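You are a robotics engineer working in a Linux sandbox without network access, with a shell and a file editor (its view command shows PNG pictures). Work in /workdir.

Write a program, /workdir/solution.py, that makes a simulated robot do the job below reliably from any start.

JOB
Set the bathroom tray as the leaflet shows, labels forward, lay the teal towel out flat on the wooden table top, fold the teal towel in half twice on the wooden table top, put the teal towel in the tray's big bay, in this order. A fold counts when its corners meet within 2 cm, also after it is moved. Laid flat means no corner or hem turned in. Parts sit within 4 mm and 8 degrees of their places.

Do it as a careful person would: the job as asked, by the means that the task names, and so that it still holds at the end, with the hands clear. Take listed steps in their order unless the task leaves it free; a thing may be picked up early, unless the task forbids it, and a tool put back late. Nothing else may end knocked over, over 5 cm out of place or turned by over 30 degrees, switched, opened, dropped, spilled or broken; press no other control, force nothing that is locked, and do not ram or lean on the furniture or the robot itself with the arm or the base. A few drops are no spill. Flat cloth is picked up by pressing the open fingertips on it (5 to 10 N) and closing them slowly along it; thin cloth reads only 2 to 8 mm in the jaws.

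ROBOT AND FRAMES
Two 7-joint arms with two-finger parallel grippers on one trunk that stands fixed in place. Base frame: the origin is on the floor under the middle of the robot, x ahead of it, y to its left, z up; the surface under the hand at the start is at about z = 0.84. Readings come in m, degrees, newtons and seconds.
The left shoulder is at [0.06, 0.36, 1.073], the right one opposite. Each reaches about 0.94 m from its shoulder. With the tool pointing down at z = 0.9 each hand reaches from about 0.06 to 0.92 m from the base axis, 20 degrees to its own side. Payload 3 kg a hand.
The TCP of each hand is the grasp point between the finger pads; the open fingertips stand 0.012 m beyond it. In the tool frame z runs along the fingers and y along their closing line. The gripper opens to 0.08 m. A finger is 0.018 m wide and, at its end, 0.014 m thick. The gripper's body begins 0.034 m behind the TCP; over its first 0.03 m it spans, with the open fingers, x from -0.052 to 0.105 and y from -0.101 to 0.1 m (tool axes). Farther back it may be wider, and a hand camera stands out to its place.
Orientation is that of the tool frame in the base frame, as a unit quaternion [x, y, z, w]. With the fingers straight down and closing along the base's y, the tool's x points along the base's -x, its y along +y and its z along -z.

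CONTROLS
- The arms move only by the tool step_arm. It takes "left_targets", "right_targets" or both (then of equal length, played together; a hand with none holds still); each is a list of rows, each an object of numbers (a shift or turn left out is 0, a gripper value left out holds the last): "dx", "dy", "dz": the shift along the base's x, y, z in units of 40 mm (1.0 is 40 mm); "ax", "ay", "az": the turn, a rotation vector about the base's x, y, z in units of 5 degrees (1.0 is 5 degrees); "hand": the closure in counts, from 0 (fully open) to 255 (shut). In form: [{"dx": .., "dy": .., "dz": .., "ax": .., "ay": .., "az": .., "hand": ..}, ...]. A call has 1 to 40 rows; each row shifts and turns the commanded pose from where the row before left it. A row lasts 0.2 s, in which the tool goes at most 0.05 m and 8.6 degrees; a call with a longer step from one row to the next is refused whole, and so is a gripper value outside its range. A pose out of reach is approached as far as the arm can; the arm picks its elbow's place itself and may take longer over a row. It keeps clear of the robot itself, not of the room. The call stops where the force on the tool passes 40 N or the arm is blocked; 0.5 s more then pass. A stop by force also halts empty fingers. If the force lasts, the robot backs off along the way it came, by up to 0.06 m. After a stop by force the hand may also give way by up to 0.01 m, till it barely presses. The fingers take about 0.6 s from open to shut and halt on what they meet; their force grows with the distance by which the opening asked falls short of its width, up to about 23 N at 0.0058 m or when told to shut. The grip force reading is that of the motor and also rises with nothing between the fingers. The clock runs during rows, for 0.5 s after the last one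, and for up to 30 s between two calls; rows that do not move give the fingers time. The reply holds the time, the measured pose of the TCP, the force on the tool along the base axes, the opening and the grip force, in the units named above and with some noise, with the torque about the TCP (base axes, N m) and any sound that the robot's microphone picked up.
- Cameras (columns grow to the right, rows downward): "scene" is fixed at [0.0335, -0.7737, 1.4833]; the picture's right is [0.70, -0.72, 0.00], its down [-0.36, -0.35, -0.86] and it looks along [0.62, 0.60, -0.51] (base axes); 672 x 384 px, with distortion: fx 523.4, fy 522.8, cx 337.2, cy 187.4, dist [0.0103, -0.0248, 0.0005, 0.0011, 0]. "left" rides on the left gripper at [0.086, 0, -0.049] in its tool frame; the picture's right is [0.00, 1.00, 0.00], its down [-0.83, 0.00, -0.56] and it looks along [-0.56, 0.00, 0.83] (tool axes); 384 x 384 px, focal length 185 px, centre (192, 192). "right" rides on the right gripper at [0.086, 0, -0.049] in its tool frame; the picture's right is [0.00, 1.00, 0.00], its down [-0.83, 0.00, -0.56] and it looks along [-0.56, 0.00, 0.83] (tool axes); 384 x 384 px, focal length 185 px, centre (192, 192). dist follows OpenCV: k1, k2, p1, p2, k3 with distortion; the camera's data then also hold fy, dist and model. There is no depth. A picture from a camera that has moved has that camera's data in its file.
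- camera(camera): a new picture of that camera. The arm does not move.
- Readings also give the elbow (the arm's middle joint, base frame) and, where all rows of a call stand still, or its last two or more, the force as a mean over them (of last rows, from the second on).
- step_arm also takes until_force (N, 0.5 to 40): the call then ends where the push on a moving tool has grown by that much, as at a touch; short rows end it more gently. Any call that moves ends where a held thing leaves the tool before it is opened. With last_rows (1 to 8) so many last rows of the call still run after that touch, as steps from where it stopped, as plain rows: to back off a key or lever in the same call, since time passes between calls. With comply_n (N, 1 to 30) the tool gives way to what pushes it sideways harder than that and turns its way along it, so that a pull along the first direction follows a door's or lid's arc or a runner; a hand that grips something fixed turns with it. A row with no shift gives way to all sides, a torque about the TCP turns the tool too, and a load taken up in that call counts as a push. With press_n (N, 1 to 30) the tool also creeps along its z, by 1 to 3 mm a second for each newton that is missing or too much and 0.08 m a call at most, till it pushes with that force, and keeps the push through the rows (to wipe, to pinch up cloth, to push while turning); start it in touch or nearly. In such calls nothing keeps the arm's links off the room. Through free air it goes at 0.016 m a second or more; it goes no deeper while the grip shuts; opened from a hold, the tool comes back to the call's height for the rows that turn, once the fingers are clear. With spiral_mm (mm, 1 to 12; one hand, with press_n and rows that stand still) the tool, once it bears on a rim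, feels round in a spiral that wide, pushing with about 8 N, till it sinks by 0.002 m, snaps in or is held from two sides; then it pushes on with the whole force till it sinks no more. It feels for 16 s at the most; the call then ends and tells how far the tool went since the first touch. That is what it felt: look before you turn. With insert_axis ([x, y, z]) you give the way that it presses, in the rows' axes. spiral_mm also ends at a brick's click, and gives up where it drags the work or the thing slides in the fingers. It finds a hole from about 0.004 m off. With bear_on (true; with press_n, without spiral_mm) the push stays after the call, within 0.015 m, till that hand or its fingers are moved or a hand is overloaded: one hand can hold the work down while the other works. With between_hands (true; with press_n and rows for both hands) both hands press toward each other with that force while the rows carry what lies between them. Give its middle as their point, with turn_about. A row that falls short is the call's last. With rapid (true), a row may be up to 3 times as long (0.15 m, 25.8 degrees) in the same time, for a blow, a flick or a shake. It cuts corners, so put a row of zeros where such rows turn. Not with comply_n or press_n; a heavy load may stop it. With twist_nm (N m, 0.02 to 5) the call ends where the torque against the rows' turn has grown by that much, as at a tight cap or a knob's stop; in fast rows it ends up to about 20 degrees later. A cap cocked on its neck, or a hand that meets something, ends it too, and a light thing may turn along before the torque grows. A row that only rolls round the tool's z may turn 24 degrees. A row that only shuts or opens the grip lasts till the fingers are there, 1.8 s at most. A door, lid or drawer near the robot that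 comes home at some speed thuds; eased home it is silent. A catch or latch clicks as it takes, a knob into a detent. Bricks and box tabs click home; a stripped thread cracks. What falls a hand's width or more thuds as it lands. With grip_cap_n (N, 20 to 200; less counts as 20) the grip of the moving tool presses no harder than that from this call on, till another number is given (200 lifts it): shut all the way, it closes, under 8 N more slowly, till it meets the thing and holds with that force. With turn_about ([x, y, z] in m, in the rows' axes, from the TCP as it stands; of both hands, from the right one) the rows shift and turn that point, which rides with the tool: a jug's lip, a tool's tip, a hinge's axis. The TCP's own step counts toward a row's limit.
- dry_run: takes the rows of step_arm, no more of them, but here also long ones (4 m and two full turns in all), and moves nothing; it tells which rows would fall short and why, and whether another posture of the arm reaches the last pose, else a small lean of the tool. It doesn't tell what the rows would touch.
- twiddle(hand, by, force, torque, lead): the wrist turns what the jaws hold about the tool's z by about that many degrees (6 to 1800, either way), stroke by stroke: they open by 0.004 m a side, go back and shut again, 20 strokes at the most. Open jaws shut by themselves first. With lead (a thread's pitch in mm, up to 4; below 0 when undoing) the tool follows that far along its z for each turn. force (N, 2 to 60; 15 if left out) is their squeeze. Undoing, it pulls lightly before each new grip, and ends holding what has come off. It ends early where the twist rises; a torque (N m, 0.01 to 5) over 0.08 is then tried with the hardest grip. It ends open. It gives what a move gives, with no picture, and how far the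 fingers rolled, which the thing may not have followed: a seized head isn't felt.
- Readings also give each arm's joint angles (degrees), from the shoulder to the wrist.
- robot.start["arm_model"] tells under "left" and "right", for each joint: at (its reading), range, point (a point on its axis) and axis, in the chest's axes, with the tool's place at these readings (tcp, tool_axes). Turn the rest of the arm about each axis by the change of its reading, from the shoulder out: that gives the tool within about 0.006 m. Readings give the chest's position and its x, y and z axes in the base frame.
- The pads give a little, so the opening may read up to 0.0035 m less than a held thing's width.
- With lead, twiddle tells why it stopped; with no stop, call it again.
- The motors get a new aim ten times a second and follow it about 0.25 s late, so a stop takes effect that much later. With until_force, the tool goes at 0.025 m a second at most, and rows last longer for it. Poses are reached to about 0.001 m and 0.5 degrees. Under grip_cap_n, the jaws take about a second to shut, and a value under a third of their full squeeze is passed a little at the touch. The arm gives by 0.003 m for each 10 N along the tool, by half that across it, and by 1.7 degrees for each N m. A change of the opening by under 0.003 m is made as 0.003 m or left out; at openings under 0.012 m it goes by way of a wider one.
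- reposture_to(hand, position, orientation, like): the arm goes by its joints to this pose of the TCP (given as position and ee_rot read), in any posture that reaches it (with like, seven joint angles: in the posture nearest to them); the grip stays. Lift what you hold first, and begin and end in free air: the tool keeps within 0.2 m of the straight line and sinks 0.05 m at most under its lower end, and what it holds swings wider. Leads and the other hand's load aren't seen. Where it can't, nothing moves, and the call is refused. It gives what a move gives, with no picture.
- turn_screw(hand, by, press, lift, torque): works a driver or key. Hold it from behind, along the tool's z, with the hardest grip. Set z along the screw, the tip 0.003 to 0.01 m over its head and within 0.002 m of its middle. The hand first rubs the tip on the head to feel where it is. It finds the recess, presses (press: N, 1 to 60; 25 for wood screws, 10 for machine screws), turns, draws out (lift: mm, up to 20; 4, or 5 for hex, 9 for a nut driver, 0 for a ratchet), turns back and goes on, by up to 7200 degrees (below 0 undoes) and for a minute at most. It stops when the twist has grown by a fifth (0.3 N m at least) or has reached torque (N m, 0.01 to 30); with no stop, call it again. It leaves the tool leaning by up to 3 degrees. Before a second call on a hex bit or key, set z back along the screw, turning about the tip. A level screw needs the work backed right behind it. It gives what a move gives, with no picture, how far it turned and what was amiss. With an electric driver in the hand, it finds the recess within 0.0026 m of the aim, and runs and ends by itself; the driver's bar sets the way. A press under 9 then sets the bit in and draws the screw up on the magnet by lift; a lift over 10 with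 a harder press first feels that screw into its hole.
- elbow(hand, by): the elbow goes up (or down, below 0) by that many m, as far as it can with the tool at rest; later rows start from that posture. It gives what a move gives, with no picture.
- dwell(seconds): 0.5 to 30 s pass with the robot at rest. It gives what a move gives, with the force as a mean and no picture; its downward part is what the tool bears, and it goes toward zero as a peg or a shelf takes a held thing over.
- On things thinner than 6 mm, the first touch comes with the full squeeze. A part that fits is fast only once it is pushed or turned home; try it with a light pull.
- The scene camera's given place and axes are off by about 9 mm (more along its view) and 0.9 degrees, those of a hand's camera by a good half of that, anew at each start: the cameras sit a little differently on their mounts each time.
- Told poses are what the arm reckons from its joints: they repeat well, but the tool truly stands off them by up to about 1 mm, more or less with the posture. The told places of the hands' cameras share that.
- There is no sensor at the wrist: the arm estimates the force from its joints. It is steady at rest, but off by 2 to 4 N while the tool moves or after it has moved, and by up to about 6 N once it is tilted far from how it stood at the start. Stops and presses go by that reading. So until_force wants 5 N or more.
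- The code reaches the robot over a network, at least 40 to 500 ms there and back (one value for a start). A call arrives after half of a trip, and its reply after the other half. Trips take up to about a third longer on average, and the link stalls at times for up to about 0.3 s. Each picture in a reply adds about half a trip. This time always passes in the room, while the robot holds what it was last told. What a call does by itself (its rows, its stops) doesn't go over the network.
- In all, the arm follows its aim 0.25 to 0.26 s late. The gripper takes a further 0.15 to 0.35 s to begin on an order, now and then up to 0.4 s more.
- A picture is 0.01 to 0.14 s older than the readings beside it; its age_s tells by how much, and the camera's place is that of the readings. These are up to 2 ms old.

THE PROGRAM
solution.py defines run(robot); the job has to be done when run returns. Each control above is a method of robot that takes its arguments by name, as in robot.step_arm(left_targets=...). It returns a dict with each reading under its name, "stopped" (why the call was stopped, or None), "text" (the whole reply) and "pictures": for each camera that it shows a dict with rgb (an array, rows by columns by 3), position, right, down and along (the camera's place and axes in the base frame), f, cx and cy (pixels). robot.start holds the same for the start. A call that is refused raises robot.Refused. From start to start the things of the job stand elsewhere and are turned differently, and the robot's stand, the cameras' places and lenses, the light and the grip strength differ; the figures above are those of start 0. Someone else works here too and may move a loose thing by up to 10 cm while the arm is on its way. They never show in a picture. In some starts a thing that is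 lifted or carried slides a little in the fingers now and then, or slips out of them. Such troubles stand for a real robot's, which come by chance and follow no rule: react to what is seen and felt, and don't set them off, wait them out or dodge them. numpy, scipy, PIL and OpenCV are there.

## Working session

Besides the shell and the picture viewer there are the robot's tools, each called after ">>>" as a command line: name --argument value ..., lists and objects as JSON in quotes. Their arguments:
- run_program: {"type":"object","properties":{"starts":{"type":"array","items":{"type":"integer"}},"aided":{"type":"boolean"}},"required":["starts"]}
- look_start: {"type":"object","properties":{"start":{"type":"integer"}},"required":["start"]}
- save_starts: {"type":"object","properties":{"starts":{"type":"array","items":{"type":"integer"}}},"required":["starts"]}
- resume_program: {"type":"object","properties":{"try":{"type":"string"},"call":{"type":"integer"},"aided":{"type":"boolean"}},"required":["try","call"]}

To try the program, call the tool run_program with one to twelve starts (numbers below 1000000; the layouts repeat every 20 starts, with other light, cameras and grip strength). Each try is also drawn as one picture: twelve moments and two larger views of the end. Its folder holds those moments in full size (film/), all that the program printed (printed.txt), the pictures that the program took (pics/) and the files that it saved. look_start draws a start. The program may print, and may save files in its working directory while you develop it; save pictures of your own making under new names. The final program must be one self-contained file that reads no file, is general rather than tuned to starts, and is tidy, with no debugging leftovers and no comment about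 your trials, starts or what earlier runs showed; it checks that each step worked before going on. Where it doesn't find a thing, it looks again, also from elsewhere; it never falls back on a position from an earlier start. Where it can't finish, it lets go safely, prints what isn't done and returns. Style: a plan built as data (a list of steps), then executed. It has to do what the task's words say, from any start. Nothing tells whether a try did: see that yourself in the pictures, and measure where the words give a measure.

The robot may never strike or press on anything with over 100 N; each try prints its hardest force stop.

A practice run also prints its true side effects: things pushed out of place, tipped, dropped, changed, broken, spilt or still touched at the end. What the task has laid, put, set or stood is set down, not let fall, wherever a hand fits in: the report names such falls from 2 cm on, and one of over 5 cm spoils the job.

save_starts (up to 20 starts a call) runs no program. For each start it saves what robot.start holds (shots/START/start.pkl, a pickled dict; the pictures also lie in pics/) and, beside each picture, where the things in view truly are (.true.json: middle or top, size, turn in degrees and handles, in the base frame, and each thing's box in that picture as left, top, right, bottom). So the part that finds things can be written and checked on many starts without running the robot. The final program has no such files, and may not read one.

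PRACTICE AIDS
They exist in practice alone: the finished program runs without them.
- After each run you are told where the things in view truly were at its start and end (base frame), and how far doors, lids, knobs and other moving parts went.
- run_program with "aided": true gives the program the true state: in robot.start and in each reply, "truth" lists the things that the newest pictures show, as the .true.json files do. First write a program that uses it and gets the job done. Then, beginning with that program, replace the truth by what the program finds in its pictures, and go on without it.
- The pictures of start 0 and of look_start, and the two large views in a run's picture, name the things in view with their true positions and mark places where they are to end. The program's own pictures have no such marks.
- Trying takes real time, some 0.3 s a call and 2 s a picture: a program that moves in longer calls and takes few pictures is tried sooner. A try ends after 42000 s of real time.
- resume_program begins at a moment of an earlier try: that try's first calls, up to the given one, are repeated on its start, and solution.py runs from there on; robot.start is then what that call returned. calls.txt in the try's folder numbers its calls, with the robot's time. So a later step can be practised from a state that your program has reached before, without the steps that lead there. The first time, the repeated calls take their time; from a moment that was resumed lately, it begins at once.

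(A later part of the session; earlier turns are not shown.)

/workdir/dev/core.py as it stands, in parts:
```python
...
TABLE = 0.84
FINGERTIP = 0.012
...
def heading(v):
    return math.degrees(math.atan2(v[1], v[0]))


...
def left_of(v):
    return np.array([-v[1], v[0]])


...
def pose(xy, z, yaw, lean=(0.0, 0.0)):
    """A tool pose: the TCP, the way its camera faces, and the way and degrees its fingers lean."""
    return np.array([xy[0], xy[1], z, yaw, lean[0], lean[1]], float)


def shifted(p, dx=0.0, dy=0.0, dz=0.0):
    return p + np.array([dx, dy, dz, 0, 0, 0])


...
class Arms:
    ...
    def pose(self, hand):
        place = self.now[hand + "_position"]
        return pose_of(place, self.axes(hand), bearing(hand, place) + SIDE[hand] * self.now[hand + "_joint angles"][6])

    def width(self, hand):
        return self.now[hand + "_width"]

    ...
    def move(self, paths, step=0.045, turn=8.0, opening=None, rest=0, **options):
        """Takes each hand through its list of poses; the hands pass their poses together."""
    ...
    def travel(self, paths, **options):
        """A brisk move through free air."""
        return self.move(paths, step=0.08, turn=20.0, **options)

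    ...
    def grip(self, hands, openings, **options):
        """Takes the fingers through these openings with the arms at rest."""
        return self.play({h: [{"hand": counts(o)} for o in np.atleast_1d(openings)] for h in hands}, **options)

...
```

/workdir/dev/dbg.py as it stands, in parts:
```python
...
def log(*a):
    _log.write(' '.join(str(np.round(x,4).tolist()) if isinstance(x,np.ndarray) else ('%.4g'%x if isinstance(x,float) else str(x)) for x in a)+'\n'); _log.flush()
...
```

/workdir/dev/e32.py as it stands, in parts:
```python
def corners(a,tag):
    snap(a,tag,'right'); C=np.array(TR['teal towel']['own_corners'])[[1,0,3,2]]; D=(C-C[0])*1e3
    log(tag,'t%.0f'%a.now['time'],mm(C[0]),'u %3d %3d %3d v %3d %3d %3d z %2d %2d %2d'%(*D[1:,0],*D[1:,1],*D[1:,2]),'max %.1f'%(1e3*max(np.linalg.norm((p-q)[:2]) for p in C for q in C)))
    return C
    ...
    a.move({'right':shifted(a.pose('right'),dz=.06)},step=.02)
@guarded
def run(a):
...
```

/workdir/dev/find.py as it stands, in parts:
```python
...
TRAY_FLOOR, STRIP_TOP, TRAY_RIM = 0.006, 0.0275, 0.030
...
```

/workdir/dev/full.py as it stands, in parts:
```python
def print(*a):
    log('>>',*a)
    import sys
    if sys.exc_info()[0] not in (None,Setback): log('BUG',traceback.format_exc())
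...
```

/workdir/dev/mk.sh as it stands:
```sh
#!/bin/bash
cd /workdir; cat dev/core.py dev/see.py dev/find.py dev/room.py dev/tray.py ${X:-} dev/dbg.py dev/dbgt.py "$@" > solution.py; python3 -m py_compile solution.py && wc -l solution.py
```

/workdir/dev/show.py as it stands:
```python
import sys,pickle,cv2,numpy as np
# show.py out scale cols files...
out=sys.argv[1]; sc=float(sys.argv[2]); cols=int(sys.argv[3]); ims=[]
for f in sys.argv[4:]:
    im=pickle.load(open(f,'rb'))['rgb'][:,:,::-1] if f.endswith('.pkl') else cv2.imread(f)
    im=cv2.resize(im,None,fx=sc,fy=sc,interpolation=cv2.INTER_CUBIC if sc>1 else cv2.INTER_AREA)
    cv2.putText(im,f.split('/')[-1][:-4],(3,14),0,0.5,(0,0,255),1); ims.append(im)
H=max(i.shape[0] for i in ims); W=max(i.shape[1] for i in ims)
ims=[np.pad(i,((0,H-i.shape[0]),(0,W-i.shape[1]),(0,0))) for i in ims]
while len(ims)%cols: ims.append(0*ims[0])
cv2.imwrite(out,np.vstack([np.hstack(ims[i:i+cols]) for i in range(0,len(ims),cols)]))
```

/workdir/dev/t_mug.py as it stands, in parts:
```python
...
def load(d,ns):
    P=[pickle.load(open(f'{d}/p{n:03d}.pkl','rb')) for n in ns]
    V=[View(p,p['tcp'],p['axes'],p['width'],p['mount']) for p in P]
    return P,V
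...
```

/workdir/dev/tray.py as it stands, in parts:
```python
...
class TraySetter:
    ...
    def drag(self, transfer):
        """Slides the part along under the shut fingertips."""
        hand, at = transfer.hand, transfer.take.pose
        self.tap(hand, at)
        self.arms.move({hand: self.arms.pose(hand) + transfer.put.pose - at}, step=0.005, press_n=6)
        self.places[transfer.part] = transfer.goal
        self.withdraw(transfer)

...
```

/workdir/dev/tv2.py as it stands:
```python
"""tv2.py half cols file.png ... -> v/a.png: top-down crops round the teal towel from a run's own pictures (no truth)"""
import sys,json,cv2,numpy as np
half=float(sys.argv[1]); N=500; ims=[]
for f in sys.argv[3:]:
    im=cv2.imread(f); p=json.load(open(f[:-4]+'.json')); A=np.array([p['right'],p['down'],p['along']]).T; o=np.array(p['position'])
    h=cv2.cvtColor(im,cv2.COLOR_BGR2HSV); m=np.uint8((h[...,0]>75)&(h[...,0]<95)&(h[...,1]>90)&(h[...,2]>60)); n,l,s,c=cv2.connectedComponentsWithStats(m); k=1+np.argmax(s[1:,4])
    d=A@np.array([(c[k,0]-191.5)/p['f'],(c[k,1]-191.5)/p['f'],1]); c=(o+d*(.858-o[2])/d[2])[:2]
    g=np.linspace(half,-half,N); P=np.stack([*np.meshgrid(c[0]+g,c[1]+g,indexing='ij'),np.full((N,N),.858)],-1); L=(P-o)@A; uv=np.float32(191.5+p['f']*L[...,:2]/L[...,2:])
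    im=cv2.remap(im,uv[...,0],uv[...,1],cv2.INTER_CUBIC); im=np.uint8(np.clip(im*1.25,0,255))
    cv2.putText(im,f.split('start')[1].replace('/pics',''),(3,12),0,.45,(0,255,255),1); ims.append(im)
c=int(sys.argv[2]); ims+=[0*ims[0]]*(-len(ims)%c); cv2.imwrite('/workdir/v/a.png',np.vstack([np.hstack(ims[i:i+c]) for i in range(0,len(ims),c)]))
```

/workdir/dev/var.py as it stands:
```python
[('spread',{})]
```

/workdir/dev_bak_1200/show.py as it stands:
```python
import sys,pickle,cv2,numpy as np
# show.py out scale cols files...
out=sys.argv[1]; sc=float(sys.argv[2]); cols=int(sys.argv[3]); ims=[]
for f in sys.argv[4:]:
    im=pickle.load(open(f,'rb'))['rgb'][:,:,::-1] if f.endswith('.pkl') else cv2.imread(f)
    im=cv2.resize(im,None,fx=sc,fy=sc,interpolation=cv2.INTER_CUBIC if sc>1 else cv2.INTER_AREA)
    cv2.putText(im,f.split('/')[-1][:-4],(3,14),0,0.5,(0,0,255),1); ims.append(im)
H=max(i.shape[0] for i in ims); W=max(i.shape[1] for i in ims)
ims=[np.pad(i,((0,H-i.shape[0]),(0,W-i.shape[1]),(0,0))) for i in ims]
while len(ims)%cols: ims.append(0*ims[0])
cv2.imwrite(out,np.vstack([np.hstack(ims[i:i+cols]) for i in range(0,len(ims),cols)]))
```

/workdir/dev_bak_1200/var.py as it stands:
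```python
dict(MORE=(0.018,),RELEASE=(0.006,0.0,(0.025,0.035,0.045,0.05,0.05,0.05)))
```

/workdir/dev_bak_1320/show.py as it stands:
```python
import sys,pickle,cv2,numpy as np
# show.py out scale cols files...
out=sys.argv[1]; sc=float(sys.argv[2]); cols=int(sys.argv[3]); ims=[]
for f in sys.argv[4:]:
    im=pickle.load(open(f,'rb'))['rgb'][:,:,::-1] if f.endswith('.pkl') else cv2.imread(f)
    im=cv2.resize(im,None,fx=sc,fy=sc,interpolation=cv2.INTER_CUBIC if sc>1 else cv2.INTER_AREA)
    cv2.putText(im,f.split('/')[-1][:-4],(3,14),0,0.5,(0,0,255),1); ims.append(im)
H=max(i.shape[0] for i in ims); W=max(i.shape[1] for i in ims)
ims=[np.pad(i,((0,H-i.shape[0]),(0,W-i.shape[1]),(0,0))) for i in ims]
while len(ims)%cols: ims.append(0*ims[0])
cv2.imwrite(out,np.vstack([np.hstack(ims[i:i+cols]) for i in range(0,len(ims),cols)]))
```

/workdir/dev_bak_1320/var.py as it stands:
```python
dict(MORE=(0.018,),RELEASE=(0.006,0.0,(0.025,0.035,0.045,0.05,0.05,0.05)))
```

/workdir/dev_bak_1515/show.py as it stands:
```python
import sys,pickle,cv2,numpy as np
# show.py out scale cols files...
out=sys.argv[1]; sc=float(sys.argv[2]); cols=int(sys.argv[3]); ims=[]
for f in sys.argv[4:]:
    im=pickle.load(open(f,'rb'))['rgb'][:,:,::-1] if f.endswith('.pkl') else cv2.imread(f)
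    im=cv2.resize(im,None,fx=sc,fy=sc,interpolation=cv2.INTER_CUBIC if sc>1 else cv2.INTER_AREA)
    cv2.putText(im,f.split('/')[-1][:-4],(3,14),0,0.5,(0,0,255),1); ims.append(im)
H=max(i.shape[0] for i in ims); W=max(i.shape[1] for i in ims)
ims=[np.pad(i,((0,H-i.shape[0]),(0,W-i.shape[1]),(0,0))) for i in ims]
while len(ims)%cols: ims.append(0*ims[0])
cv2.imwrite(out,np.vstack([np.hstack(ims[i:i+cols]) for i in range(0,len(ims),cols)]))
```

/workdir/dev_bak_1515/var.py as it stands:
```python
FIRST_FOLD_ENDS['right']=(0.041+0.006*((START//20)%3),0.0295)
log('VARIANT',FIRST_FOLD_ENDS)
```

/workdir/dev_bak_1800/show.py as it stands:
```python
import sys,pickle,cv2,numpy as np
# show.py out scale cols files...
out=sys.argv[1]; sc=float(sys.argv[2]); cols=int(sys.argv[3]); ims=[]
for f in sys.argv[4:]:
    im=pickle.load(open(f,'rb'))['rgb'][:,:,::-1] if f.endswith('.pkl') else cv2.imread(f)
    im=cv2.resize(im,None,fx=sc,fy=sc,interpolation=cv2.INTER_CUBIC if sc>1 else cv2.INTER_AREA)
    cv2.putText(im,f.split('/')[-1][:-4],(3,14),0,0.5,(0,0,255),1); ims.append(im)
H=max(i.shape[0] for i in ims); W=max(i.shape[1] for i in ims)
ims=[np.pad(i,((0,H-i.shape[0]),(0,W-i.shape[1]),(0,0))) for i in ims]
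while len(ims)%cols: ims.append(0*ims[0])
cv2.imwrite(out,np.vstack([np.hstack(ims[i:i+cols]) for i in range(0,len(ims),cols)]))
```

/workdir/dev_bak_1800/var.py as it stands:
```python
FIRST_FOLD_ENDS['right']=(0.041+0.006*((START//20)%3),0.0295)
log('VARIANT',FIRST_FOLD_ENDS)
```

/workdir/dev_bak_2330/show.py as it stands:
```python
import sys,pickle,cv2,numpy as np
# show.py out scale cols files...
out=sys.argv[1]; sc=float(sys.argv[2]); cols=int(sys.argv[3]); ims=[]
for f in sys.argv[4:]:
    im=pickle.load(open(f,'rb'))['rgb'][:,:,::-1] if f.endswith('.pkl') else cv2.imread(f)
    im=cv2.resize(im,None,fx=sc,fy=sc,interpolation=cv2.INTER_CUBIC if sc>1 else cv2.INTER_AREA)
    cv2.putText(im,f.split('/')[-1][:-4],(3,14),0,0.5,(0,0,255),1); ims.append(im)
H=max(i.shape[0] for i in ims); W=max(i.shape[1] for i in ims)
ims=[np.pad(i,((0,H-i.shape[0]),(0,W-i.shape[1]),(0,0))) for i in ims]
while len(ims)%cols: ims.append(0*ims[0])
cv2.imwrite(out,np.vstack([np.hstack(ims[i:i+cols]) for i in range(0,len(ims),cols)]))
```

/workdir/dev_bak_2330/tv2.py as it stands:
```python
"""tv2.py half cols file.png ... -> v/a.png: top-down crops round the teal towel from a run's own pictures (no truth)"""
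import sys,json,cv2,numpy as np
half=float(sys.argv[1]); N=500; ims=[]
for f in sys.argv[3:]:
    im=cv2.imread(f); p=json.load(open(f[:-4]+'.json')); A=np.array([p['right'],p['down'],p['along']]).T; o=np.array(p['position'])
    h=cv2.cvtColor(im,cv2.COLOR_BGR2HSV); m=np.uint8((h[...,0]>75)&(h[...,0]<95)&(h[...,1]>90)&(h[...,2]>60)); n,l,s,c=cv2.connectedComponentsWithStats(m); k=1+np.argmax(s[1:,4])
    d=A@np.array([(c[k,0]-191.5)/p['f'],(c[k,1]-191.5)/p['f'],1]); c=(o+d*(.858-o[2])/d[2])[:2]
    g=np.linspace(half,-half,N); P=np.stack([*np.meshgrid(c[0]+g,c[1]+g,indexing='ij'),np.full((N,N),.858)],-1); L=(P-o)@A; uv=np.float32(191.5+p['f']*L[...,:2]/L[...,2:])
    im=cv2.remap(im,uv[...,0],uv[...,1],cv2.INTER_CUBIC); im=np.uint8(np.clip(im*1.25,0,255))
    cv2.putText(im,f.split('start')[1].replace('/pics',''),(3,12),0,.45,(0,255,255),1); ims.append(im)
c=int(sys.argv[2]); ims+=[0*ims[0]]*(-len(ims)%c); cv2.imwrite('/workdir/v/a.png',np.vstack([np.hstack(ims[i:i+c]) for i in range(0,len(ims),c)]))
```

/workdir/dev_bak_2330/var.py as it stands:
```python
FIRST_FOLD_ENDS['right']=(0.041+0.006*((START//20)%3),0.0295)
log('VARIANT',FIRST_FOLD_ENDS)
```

>>> resume_program --try "066_start2005" --call 241 --aided true

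```text
start 2005: the program ran to its end; ended at 451 s after 10 calls; force stops 0; side effects: none; picture: runs/067_start2005/film.png
truly, at the start (base frame, m): shampoo refill middle [0.59, -0.045, 0.894], turned -60.0 degrees; shower gel refill middle [0.506, -0.112, 0.888], turned 104.0 degrees; body lotion refill middle [0.59, 0.012, 0.894], turned -70.0 degrees; tooth mug middle [0.541, 0.08, 0.887], turned -167.0 degrees; china soap dish middle [0.505, -0.032, 0.856], turned -10.0 degrees; lemon soap middle [0.417, 0.045, 0.856], turned -102.0 degrees; mug cover middle [0.415, -0.04, 0.854], turned -90.0 degrees; teal towel middle [0.511, -0.337, 0.86], its own corners [[0.591, -0.248, 0.843], [0.517, -0.322, 0.843], [0.339, -0.302, 0.843], [0.519, -0.499, 0.843]], 35% lying open; wooden table top top [0.745, -0.35, 0.84], turned -90.0 degrees; tray's big bay top [0.505, 0.014, 0.846], turned -90.0 degrees; stud press lever middle [0.856, 0.01, 1.162], turned to -0.0 degrees (shut 0.0, open 38.0); wooden bathroom tray middle [0.505, 0.06, 0.855], turned -90.0 degrees; stud press ram middle [0.905, 0.01, 0.986], slid to -0.0 (shut 0.0, open 0.046); face towel middle [0.77, 0.33, 1.039], its own corners [[0.902, 0.264, 1.037], [0.901, 0.269, 1.042], [0.64, 0.27, 1.043], [0.641, 0.266, 1.037]], 52% lying open; laundry scale pan middle [0.77, 0.33, 1.035], slid to 0.0003 (shut 0.0, open 0.03); press stud middle [0.78, -0.045, 0.842], turned 90.0 degrees
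truly, at the end (base frame, m): shampoo refill middle [0.615, 0.158, 0.894], turned -89.0 degrees; shower gel refill middle [0.573, 0.159, 0.894], turned -90.0 degrees; body lotion refill middle [0.531, 0.158, 0.894], turned -91.0 degrees; tooth mug middle [0.477, 0.159, 0.887], turned 163.0 degrees; china soap dish middle [0.402, 0.159, 0.872], turned 90.0 degrees; lemon soap middle [0.401, 0.158, 0.883], turned -90.0 degrees; mug cover middle [0.476, 0.159, 0.923], turned -90.0 degrees; teal towel middle [0.514, 0.018, 0.858], its own corners [[0.624, 0.069, 0.855], [0.62, 0.071, 0.85], [0.605, 0.082, 0.865], [0.624, 0.072, 0.861]], 27% lying open; wooden table top top [0.745, -0.35, 0.84], turned -90.0 degrees; tray's big bay top [0.505, 0.014, 0.846], turned -90.0 degrees; stud press lever middle [0.856, 0.01, 1.162], turned to -0.0 degrees (shut 0.0, open 38.0); wooden bathroom tray middle [0.505, 0.06, 0.855], turned -90.0 degrees; small cream tub middle [0.472, 0.551, 0.902], turned -90.0 degrees; yellow t-shirt middle [0.468, 0.357, 0.89], its own corners (two of the hem, then the upper outer ends) [[0.46, 0.437, 0.858], [0.471, 0.366, 0.857], [0.37, 0.308, 0.857], [0.544, 0.412, 0.857]], the middle of its top edge [0.444, 0.27, 0.864], 20% lying open; small blue tub middle [0.459, 0.361, 0.894], turned -90.0 degrees; press stud middle [0.78, 0.025, 0.842], turned 90.0 degrees
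truly, parts that move: stud press lever turns from 0 (shut) to 38 (open) degrees: -0 at the start, -0 to -0 on the way, -0 at the end; stud press ram slides from 0 (shut) to 46 (open) mm: -0 at the start, -0 to -0 on the way, -0 at the end; laundry scale pan slides from 0 (shut) to 30 (open) mm: 0.3 at the start, 0.3 to 0.3 on the way, 0.3 at the end; spray bottle trigger turns from 0 (shut) to 20 (open) degrees: -0 at the start, -0 to -0 on the way, -0 at the end
```

```bash
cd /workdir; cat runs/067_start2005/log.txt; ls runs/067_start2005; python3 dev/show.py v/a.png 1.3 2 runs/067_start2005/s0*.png
```

```text
start t440 (622 69 850) u   3   4 -15 v  -2   1  11 z  5 11 15 max 22.8
spread {} heading -9
  down [-0.4, -0.2, 2.5]
  open [-2.4, 1.2, 1.2] 0.0696
open t448 (620 71 849) u   4   4 -15 v  -1   1  11 z  6 12 15 max 23.0
after t451 (620 71 850) u   4   4 -15 v  -1   1  11 z  5 11 15 max 23.0
END
calls.txt
film
film.png
log.txt
p002.pkl
pics
printed.txt
s01_start.png
s03_down.png
s04_open.png
s05_after.png
solution.py
```

View /workdir/v/a.png

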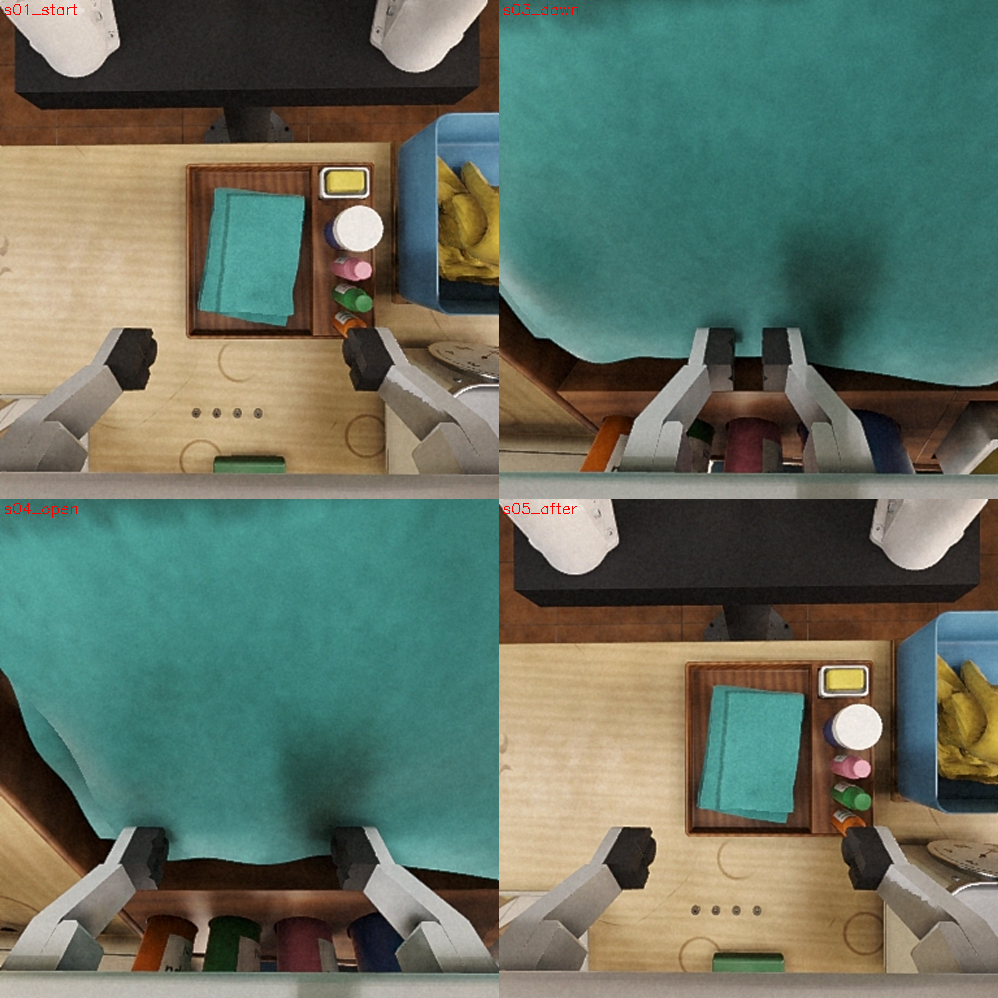

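```bash
cd /workdir; python3 - <<'E'
s=open('dev/e32.py').read()
s=s.replace("@guarded","""def drag(a,tip,along,back=.02,inset=.02,h=.021,by=(.012,-.006)):
    start=pose(tip-back*along-inset*left_of(along),TABLE+TRAY_FLOOR+h+FINGERTIP,heading(along)+90)
    a.travel({'right':[shifted(start,dz=.14),shifted(start,dz=.04)]},opening=0.0,rest=2); f0=np.array(a.now['right_ft_force'])
    a.move({'right':start},step=.01,rest=2); log('  down',np.array(a.now['right_ft_force'])-f0)
    a.move({'right':shifted(start,*(by[0]*along+by[1]*left_of(along)))},step=.003,rest=1); corners(a,'dragged')
    a.move({'right':shifted(a.pose('right'),dz=.06)},step=.02)
def tug(a,tip,along,back=.03,inset=.022,h=.018,opening=.03,lift=.008,by=(.012,-.006),press=None,side=0):
    start=pose(tip-back*along-inset*left_of(along),TABLE+TRAY_FLOOR+h+FINGERTIP,heading(along)+90+side)
    a.travel({'right':[shifted(start,dz=.14),shifted(start,dz=.04)]},opening=opening,rest=2); f0=np.array(a.now['right_ft_force'])
    a.move({'right':start},step=.01,rest=2); log('  down',np.array(a.now['right_ft_force'])-f0)
    a.grip(['right'],[*np.linspace(opening,0,5)[1:],0,0],**({'press_n':press} if press else {})); log('  w',a.width('right'),a.pose('right')[2]-start[2]); corners(a,'pinched')
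    d=by[0]*along+by[1]*left_of(along); a.move({'right':[shifted(start,dz=lift),shifted(start,*d,lift)]},step=.004,rest=1); corners(a,'pulled')
    a.grip(['right'],[.012,.022,opening,opening]); corners(a,'opened')
    a.move({'right':shifted(a.pose('right'),dz=.06)},step=.02)
@guarded""")
open('dev/e32.py','w').write(s)
E
echo "[('tug',{})]" > dev/var.py
X="dev/cloth.py dev/towel.py dev/main.py" dev/mk.sh dev/e32.py
```

```text
2255 solution.py
```

>>> resume_program --try "066_start2005" --call 241 --aided true

```text
start 2005: the program ran to its end; ended at 459 s after 13 calls; force stops 0; side effects: none; picture: runs/068_start2005/film.png
truly, at the start (base frame, m): shampoo refill middle [0.59, -0.045, 0.894], turned -60.0 degrees; shower gel refill middle [0.506, -0.112, 0.888], turned 104.0 degrees; body lotion refill middle [0.59, 0.012, 0.894], turned -70.0 degrees; tooth mug middle [0.541, 0.08, 0.887], turned -167.0 degrees; china soap dish middle [0.505, -0.032, 0.856], turned -10.0 degrees; lemon soap middle [0.417, 0.045, 0.856], turned -102.0 degrees; mug cover middle [0.415, -0.04, 0.854], turned -90.0 degrees; teal towel middle [0.511, -0.337, 0.86], its own corners [[0.591, -0.248, 0.843], [0.517, -0.322, 0.843], [0.339, -0.302, 0.843], [0.519, -0.499, 0.843]], 35% lying open; wooden table top top [0.745, -0.35, 0.84], turned -90.0 degrees; tray's big bay top [0.505, 0.014, 0.846], turned -90.0 degrees; stud press lever middle [0.856, 0.01, 1.162], turned to -0.0 degrees (shut 0.0, open 38.0); wooden bathroom tray middle [0.505, 0.06, 0.855], turned -90.0 degrees; stud press ram middle [0.905, 0.01, 0.986], slid to -0.0 (shut 0.0, open 0.046); face towel middle [0.77, 0.33, 1.039], its own corners [[0.902, 0.264, 1.037], [0.901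, 0.269, 1.042], [0.64, 0.27, 1.043], [0.641, 0.266, 1.037]], 52% lying open; laundry scale pan middle [0.77, 0.33, 1.035], slid to 0.0003 (shut 0.0, open 0.03); press stud middle [0.78, -0.045, 0.842], turned 90.0 degrees
truly, at the end (base frame, m): shampoo refill middle [0.615, 0.158, 0.894], turned -89.0 degrees; shower gel refill middle [0.573, 0.158, 0.894], turned -90.0 degrees; body lotion refill middle [0.531, 0.158, 0.894], turned -91.0 degrees; tooth mug middle [0.477, 0.159, 0.887], turned 163.0 degrees; china soap dish middle [0.402, 0.159, 0.872], turned 90.0 degrees; lemon soap middle [0.401, 0.158, 0.883], turned -90.0 degrees; mug cover middle [0.476, 0.159, 0.923], turned -90.0 degrees; teal towel middle [0.516, 0.018, 0.858], its own corners [[0.626, 0.067, 0.855], [0.622, 0.069, 0.849], [0.608, 0.081, 0.865], [0.626, 0.07, 0.861]], 26% lying open; wooden table top top [0.745, -0.35, 0.84], turned -90.0 degrees; tray's big bay top [0.505, 0.014, 0.846], turned -90.0 degrees; stud press lever middle [0.856, 0.01, 1.162], turned to -0.0 degrees (shut 0.0, open 38.0); wooden bathroom tray middle [0.505, 0.06, 0.855], turned -90.0 degrees; small cream tub middle [0.472, 0.551, 0.902], turned -90.0 degrees; yellow t-shirt middle [0.468, 0.357, 0.89], its own corners (two of the hem, then the upper outer ends) [[0.46, 0.437, 0.858], [0.471, 0.366, 0.857], [0.37, 0.308, 0.857], [0.544, 0.412, 0.857]], the middle of its top edge [0.444, 0.27, 0.864], 20% lying open; small blue tub middle [0.459, 0.361, 0.894], turned -90.0 degrees; press stud middle [0.78, 0.025, 0.842], turned 90.0 degrees
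truly, parts that move: stud press lever turns from 0 (shut) to 38 (open) degrees: -0 at the start, -0 to -0 on the way, -0 at the end; stud press ram slides from 0 (shut) to 46 (open) mm: -0 at the start, -0 to -0 on the way, -0 at the end; laundry scale pan slides from 0 (shut) to 30 (open) mm: 0.3 at the start, 0.3 to 0.3 on the way, 0.3 at the end
```

```bash
cd /workdir; cat runs/068_start2005/log.txt; python3 dev/show.py v/a.png 1.1 3 runs/068_start2005/s0*.png
```

```text
start t440 (622 69 850) u   3   4 -15 v  -2   1  11 z  5 11 15 max 22.8
tug {} heading -9
  down [-0.4, 0.6, 2.5]
  w 0 0.0003
pinched t451 (619 70 849) u   4   4 -16 v  -2   0  11 z  7 13 14 max 24.4
pulled t453 (622 69 849) u   4   4 -14 v  -2   1  11 z  6 12 16 max 22.8
opened t455 (622 69 849) u   4   4 -14 v  -2   1  11 z  6 12 16 max 22.8
after t459 (622 69 849) u   4   4 -14 v  -2   1  11 z  6 12 16 max 22.8
END
```

View /workdir/v/a.png

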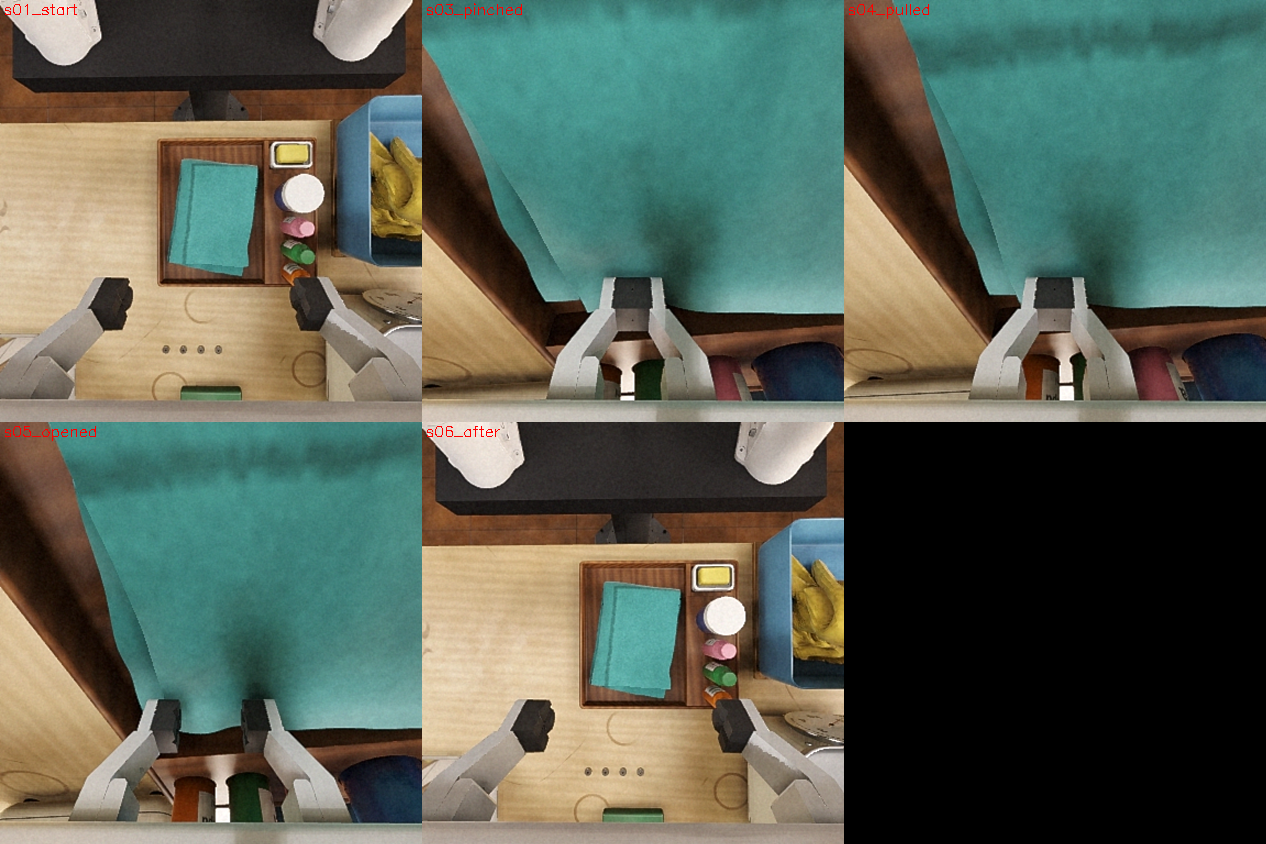

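```bash
cd /workdir; echo "[('drag',dict(h=.021)),('drag',dict(h=.018,back=.03,by=(.008,-.008))),('tug',dict(press=7,opening=.04,back=.04,inset=.025,h=.019,lift=.012))]" > dev/var.py
```

```text
(no output)
```

>>> resume_program --try "066_start2005" --call 241 --aided true

```text
start 2005: the program ran to its end; ended at 475 s after 29 calls; force stops 0; side effects: none; picture: runs/069_start2005/film.png
truly, at the start (base frame, m): shampoo refill middle [0.59, -0.045, 0.894], turned -60.0 degrees; shower gel refill middle [0.506, -0.112, 0.888], turned 104.0 degrees; body lotion refill middle [0.59, 0.012, 0.894], turned -70.0 degrees; tooth mug middle [0.541, 0.08, 0.887], turned -167.0 degrees; china soap dish middle [0.505, -0.032, 0.856], turned -10.0 degrees; lemon soap middle [0.417, 0.045, 0.856], turned -102.0 degrees; mug cover middle [0.415, -0.04, 0.854], turned -90.0 degrees; teal towel middle [0.511, -0.337, 0.86], its own corners [[0.591, -0.248, 0.843], [0.517, -0.322, 0.843], [0.339, -0.302, 0.843], [0.519, -0.499, 0.843]], 35% lying open; wooden table top top [0.745, -0.35, 0.84], turned -90.0 degrees; tray's big bay top [0.505, 0.014, 0.846], turned -90.0 degrees; stud press lever middle [0.856, 0.01, 1.162], turned to -0.0 degrees (shut 0.0, open 38.0); wooden bathroom tray middle [0.505, 0.06, 0.855], turned -90.0 degrees; stud press ram middle [0.905, 0.01, 0.986], slid to -0.0 (shut 0.0, open 0.046); face towel middle [0.77, 0.33, 1.039], its own corners [[0.902, 0.264, 1.037], [0.901, 0.269, 1.042], [0.64, 0.27, 1.043], [0.641, 0.266, 1.037]], 52% lying open; laundry scale pan middle [0.77, 0.33, 1.035], slid to 0.0003 (shut 0.0, open 0.03); press stud middle [0.78, -0.045, 0.842], turned 90.0 degrees
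truly, at the end (base frame, m): shampoo refill middle [0.615, 0.158, 0.894], turned -89.0 degrees; shower gel refill middle [0.573, 0.158, 0.894], turned -90.0 degrees; body lotion refill middle [0.531, 0.158, 0.894], turned -91.0 degrees; tooth mug middle [0.477, 0.159, 0.887], turned 163.0 degrees; china soap dish middle [0.402, 0.159, 0.872], turned 90.0 degrees; lemon soap middle [0.401, 0.158, 0.883], turned -90.0 degrees; mug cover middle [0.476, 0.159, 0.923], turned -90.0 degrees; teal towel middle [0.529, 0.011, 0.858], its own corners [[0.637, 0.05, 0.855], [0.636, 0.05, 0.849], [0.626, 0.06, 0.866], [0.637, 0.053, 0.861]], 26% lying open; wooden table top top [0.745, -0.35, 0.84], turned -90.0 degrees; tray's big bay top [0.505, 0.014, 0.846], turned -90.0 degrees; stud press lever middle [0.856, 0.01, 1.162], turned to -0.0 degrees (shut 0.0, open 38.0); wooden bathroom tray middle [0.505, 0.06, 0.855], turned -90.0 degrees; small cream tub middle [0.472, 0.551, 0.902], turned -90.0 degrees; yellow t-shirt middle [0.468, 0.357, 0.89], its own corners (two of the hem, then the upper outer ends) [[0.46, 0.437, 0.858], [0.471, 0.366, 0.857], [0.37, 0.308, 0.857], [0.544, 0.412, 0.857]], the middle of its top edge [0.444, 0.27, 0.864], 20% lying open; small blue tub middle [0.459, 0.361, 0.894], turned -90.0 degrees; press stud middle [0.78, 0.025, 0.842], turned 90.0 degrees
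truly, parts that move: stud press lever turns from 0 (shut) to 38 (open) degrees: -0 at the start, -0 to -0 on the way, -0 at the end; stud press ram slides from 0 (shut) to 46 (open) mm: -0 at the start, -0 to -0 on the way, -0 at the end; laundry scale pan slides from 0 (shut) to 30 (open) mm: 0.3 at the start, 0.3 to 0.3 on the way, 0.3 at the end
```

```bash
cd /workdir; cat runs/069_start2005/log.txt; python3 dev/show.py v/a.png 1.0 3 runs/069_start2005/s*{dragged,pinched,pulled,opened}.png $(ls runs/069_start2005/s*after.png | tail -1)
```

```text
start t440 (622 69 850) u   3   4 -15 v  -2   1  11 z  5 11 15 max 22.8
drag {'h': 0.021} heading -9
  down [-0.2, 0.7, 2.0]
dragged t446 (631 59 849) u   4   5 -14 v  -1   1  12 z  5 11 14 max 23.4
after t450 (631 60 849) u   4   4 -14 v  -2   0  11 z  6 12 16 max 23.4
drag {'h': 0.018, 'back': 0.03, 'by': (0.008, -0.008)} heading -12
  down [0.8, 0.2, 0.7]
dragged t456 (636 51 849) u   1   1 -16 v  -1   1  12 z  7 13 20 max 22.0
after t459 (636 50 850) u   1   1 -14 v  -1   1  12 z  6 11 22 max 20.5
tug {'press': 7, 'opening': 0.04, 'back': 0.04, 'inset': 0.025, 'h': 0.019, 'lift': 0.012} heading -14
  down [-0.4, -0.1, 1.7]
  w 0.004 -0.0021
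pinched t467 (631 54 849) u   2   2 -33 v  -1   2  15 z  6 12 11 max 38.5
pulled t470 (635 50 849) u   2   2 -29 v   0   2  11 z  6 12 20 max 33.2
opened t472 (636 50 849) u   1   1 -10 v   0   2   9 z  6 12 17 max 14.9
after t475 (636 50 849) u   1   1 -10 v   0   2   9 z  6 12 17 max 14.9
END
```

View /workdir/v/a.png

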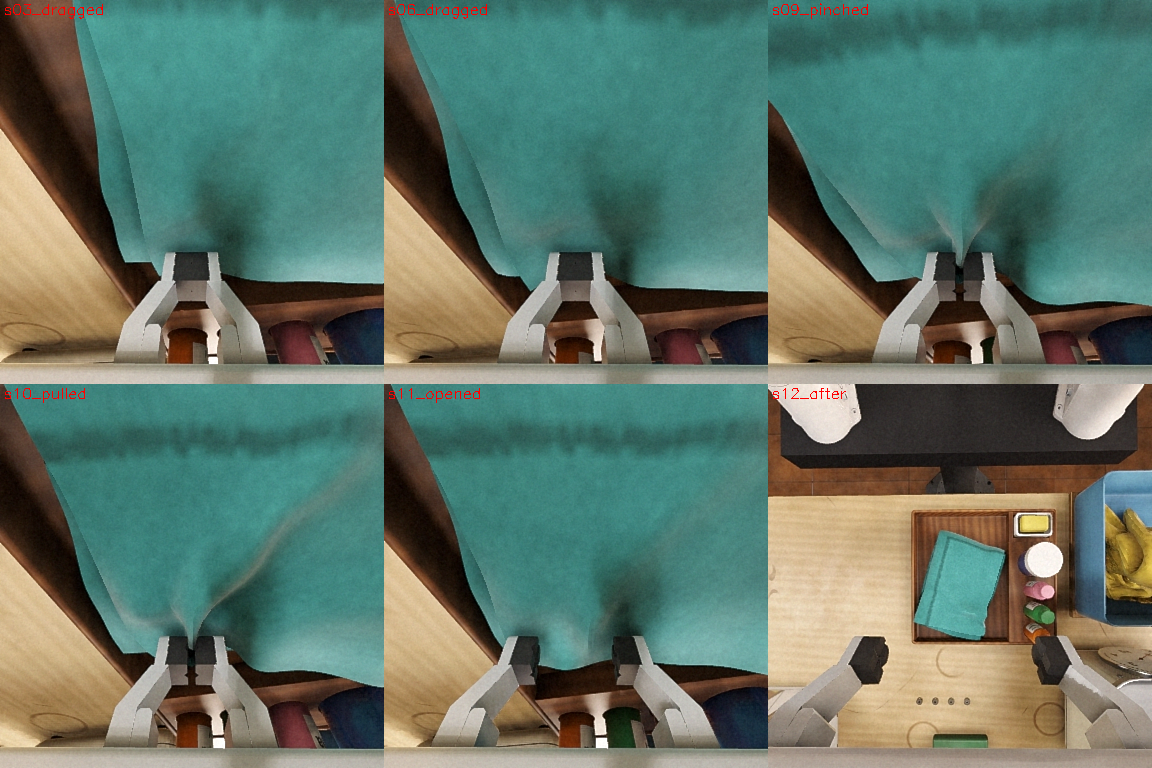

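```bash
cd /workdir; echo "[('tug',dict(press=7,opening=.04,back=.04,inset=.025,h=.019,lift=.012,by=(.014,-.004))),('tug',dict(press=7,opening=.04,back=.04,inset=.025,h=.019,lift=.012,by=(.014,-.004)))]" > dev/var.py
```

```text
(no output)
```

>>> resume_program --try "066_start2005" --call 241 --aided true

```text
start 2005: the program ran to its end; ended at 471 s after 25 calls; force stops 0; side effects: none; picture: runs/070_start2005/film.png
truly, at the start (base frame, m): shampoo refill middle [0.59, -0.045, 0.894], turned -60.0 degrees; shower gel refill middle [0.506, -0.112, 0.888], turned 104.0 degrees; body lotion refill middle [0.59, 0.012, 0.894], turned -70.0 degrees; tooth mug middle [0.541, 0.08, 0.887], turned -167.0 degrees; china soap dish middle [0.505, -0.032, 0.856], turned -10.0 degrees; lemon soap middle [0.417, 0.045, 0.856], turned -102.0 degrees; mug cover middle [0.415, -0.04, 0.854], turned -90.0 degrees; teal towel middle [0.511, -0.337, 0.86], its own corners [[0.591, -0.248, 0.843], [0.517, -0.322, 0.843], [0.339, -0.302, 0.843], [0.519, -0.499, 0.843]], 35% lying open; wooden table top top [0.745, -0.35, 0.84], turned -90.0 degrees; tray's big bay top [0.505, 0.014, 0.846], turned -90.0 degrees; stud press lever middle [0.856, 0.01, 1.162], turned to -0.0 degrees (shut 0.0, open 38.0); wooden bathroom tray middle [0.505, 0.06, 0.855], turned -90.0 degrees; stud press ram middle [0.905, 0.01, 0.986], slid to -0.0 (shut 0.0, open 0.046); face towel middle [0.77, 0.33, 1.039], its own corners [[0.902, 0.264, 1.037], [0.901, 0.269, 1.042], [0.64, 0.27, 1.043], [0.641, 0.266, 1.037]], 52% lying open; laundry scale pan middle [0.77, 0.33, 1.035], slid to 0.0003 (shut 0.0, open 0.03); press stud middle [0.78, -0.045, 0.842], turned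 90.0 degrees
truly, at the end (base frame, m): shampoo refill middle [0.615, 0.158, 0.894], turned -89.0 degrees; shower gel refill middle [0.573, 0.158, 0.894], turned -90.0 degrees; body lotion refill middle [0.531, 0.158, 0.894], turned -91.0 degrees; tooth mug middle [0.477, 0.159, 0.887], turned 163.0 degrees; china soap dish middle [0.402, 0.159, 0.872], turned 90.0 degrees; lemon soap middle [0.401, 0.158, 0.883], turned -90.0 degrees; mug cover middle [0.476, 0.159, 0.923], turned -90.0 degrees; teal towel middle [0.528, 0.017, 0.858], its own corners [[0.637, 0.061, 0.855], [0.635, 0.062, 0.849], [0.618, 0.078, 0.865], [0.637, 0.065, 0.861]], 26% lying open; wooden table top top [0.745, -0.35, 0.84], turned -90.0 degrees; tray's big bay top [0.505, 0.014, 0.846], turned -90.0 degrees; stud press lever middle [0.856, 0.01, 1.162], turned to -0.0 degrees (shut 0.0, open 38.0); wooden bathroom tray middle [0.505, 0.06, 0.855], turned -90.0 degrees; small cream tub middle [0.472, 0.551, 0.902], turned -90.0 degrees; yellow t-shirt middle [0.468, 0.357, 0.89], its own corners (two of the hem, then the upper outer ends) [[0.46, 0.437, 0.858], [0.471, 0.366, 0.857], [0.37, 0.308, 0.857], [0.544, 0.412, 0.857]], the middle of its top edge [0.444, 0.27, 0.864], 20% lying open; small blue tub middle [0.459, 0.361, 0.894], turned -90.0 degrees; press stud middle [0.78, 0.025, 0.842], turned 90.0 degrees
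truly, parts that move: stud press lever turns from 0 (shut) to 38 (open) degrees: -0 at the start, -0 to -0 on the way, -0 at the end; stud press ram slides from 0 (shut) to 46 (open) mm: -0 at the start, -0 to -0 on the way, -0 at the end; laundry scale pan slides from 0 (shut) to 30 (open) mm: 0.3 at the start, 0.3 to 0.3 on the way, 0.3 at the end
```

```bash
cd /workdir; cat runs/070_start2005/log.txt; python3 dev/tv2.py .14 3 $(for f in runs/070_start2005/pics/*_right.json; do python3 -c "
import json,sys
if json.load(open('$f'))['position'][2]>1.1: print('$f'[:-5]+'.png')"; done | sed -n '1p;3p;$p')
```

```text
start t440 (622 69 850) u   3   4 -15 v  -2   1  11 z  5 11 15 max 22.8
tug {'press': 7, 'opening': 0.04, 'back': 0.04, 'inset': 0.025, 'h': 0.019, 'lift': 0.012, 'by': (0.014, -0.004)} heading -9
  down [0.0, 0.2, 2.2]
  w 0.0042 -0.002
pinched t447 (618 71 850) u   4   3 -36 v  -1   3  14 z  6 12 10 max 43.1
pulled t450 (629 64 849) u   4   4 -35 v  -2   2  13 z  6 12 18 max 42.2
opened t452 (630 64 849) u   4   3 -18 v  -2   2  13 z  6 12 14 max 27.2
after t455 (630 64 849) u   4   3 -18 v  -2   2  13 z  6 12 14 max 27.2
tug {'press': 7, 'opening': 0.04, 'back': 0.04, 'inset': 0.025, 'h': 0.019, 'lift': 0.012, 'by': (0.014, -0.004)} heading -12
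  down [1.2, 0.1, 0.2]
  w 0.0055 -0.0042
pinched t463 (624 68 850) u   4   3 -26 v  -2   2  16 z  6 12 13 max 35.0
pulled t465 (635 62 849) u   2   2 -22 v  -1   3  15 z  6 12 16 max 28.8
opened t468 (635 62 849) u   2   2 -17 v  -1   3  16 z  6 12 16 max 25.5
after t471 (635 62 849) u   2   2 -17 v  -1   3  16 z  6 12 16 max 25.5
END
```

View /workdir/v/a.png

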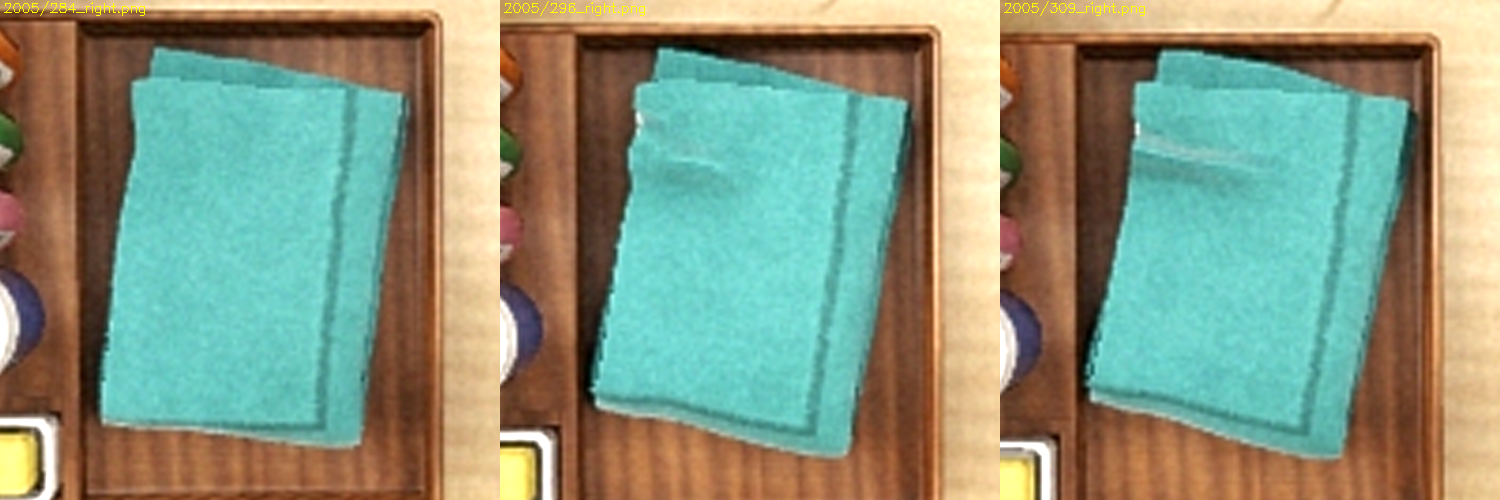

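```bash
cd /workdir; python3 dev/st1.py 63; python3 dev/tv2.py .24 3 runs/066_start2005/pics/{247,258}_right.png runs/066_start2005/pics/260_right.png $(ls runs/066_start2011/pics/*_right.png | tail -7 | sed -n '1p;3p;4p')
```

```text
63:1120 flat n 410 f 411 l 293 r 298 seen n 407 f 409 z 3 3 3 3 | strip n 402 f 414 lead 12 0 dx 3 5 z 14 15 mv [-2  2] [-3 -1] lean [0, 0] [0, 0] 5.9/4.7
63:1121 flat n 412 f 410 l 295 r 297 seen n 411 f 412 z 3 3 4 3 | strip n 397 f 411 lead 13 -1 dx 5 2 z 12 17 mv [-4  2] [1 1] lean [0, 0] [0, 0] 4.4/6.1
63:1125 flat n 411 f 406 l 294 r 298 seen n 409 f 410 z 3 3 3 3 | strip n 398 f 411 lead 12 -1 dx 6 7 z 12 13 mv [-4  2] [-3 -3] lean [0, 0] [0, 0] 6.2/4.5
63:1127 flat n 417 f 408 l 288 r 296 seen n 415 f 404 z 3 3 3 3 | strip n 401 f 411 lead 9 -1 dx -1 3 z 13 17 mv [1 3] [0 0] lean [0, 0] [0, 0] 6.9/6.5
63:1128 flat n 411 f 409 l 292 r 297 seen n 409 f 411 z 3 3 4 5 | strip n 395 f 413 lead 12 -6 dx 5 10 z 12 17 mv [-3  2] [-3 -2] lean [0, 0] [0, 12] 6.3/4.2
63:1129 flat n 412 f 410 l 295 r 295 seen n 409 f 409 z 3 3 3 3 | strip n 403 f 412 lead 6 -3 dx 4 6 z 12 16 mv [-4  2] [0 0] lean [0, 0] [0, 0] 4.4/4.4
63:1130 flat n 413 f 408 l 290 r 295 seen n 408 f 407 z 3 3 3 5 | strip n 397 f 413 lead 16 0 dx 2 4 z 16 17 mv [-2  3] [ 0 -2] lean [0, 0] [0, 0] 4.4/4.3
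63:1136 flat n 413 f 410 l 294 r 294 seen n 410 f 404 z 3 3 6 3 | strip n 396 f 412 lead 14 -2 dx 2 2 z 15 17 mv [-3  1] [ 0 -1] lean [0, 0] [0, 0] 6.3/6.6
63:1147 flat n 416 f 407 l 288 r 293 seen n 415 f 405 z 3 3 3 4 | strip n 402 f 412 lead 12 2 dx 4 2 z 15 15 mv [-1  5] [3 0] lean [0, 0] [0, 0] 5.1/4.8
63:1167 flat n 412 f 408 l 291 r 294 seen n 411 f 406 z 3 3 3 3 | strip n 401 f 411 lead 11 1 dx 1 1 z 14 15 mv [0 3] [2 0] lean [0, 0] [0, 0] 6.9/6.9
```

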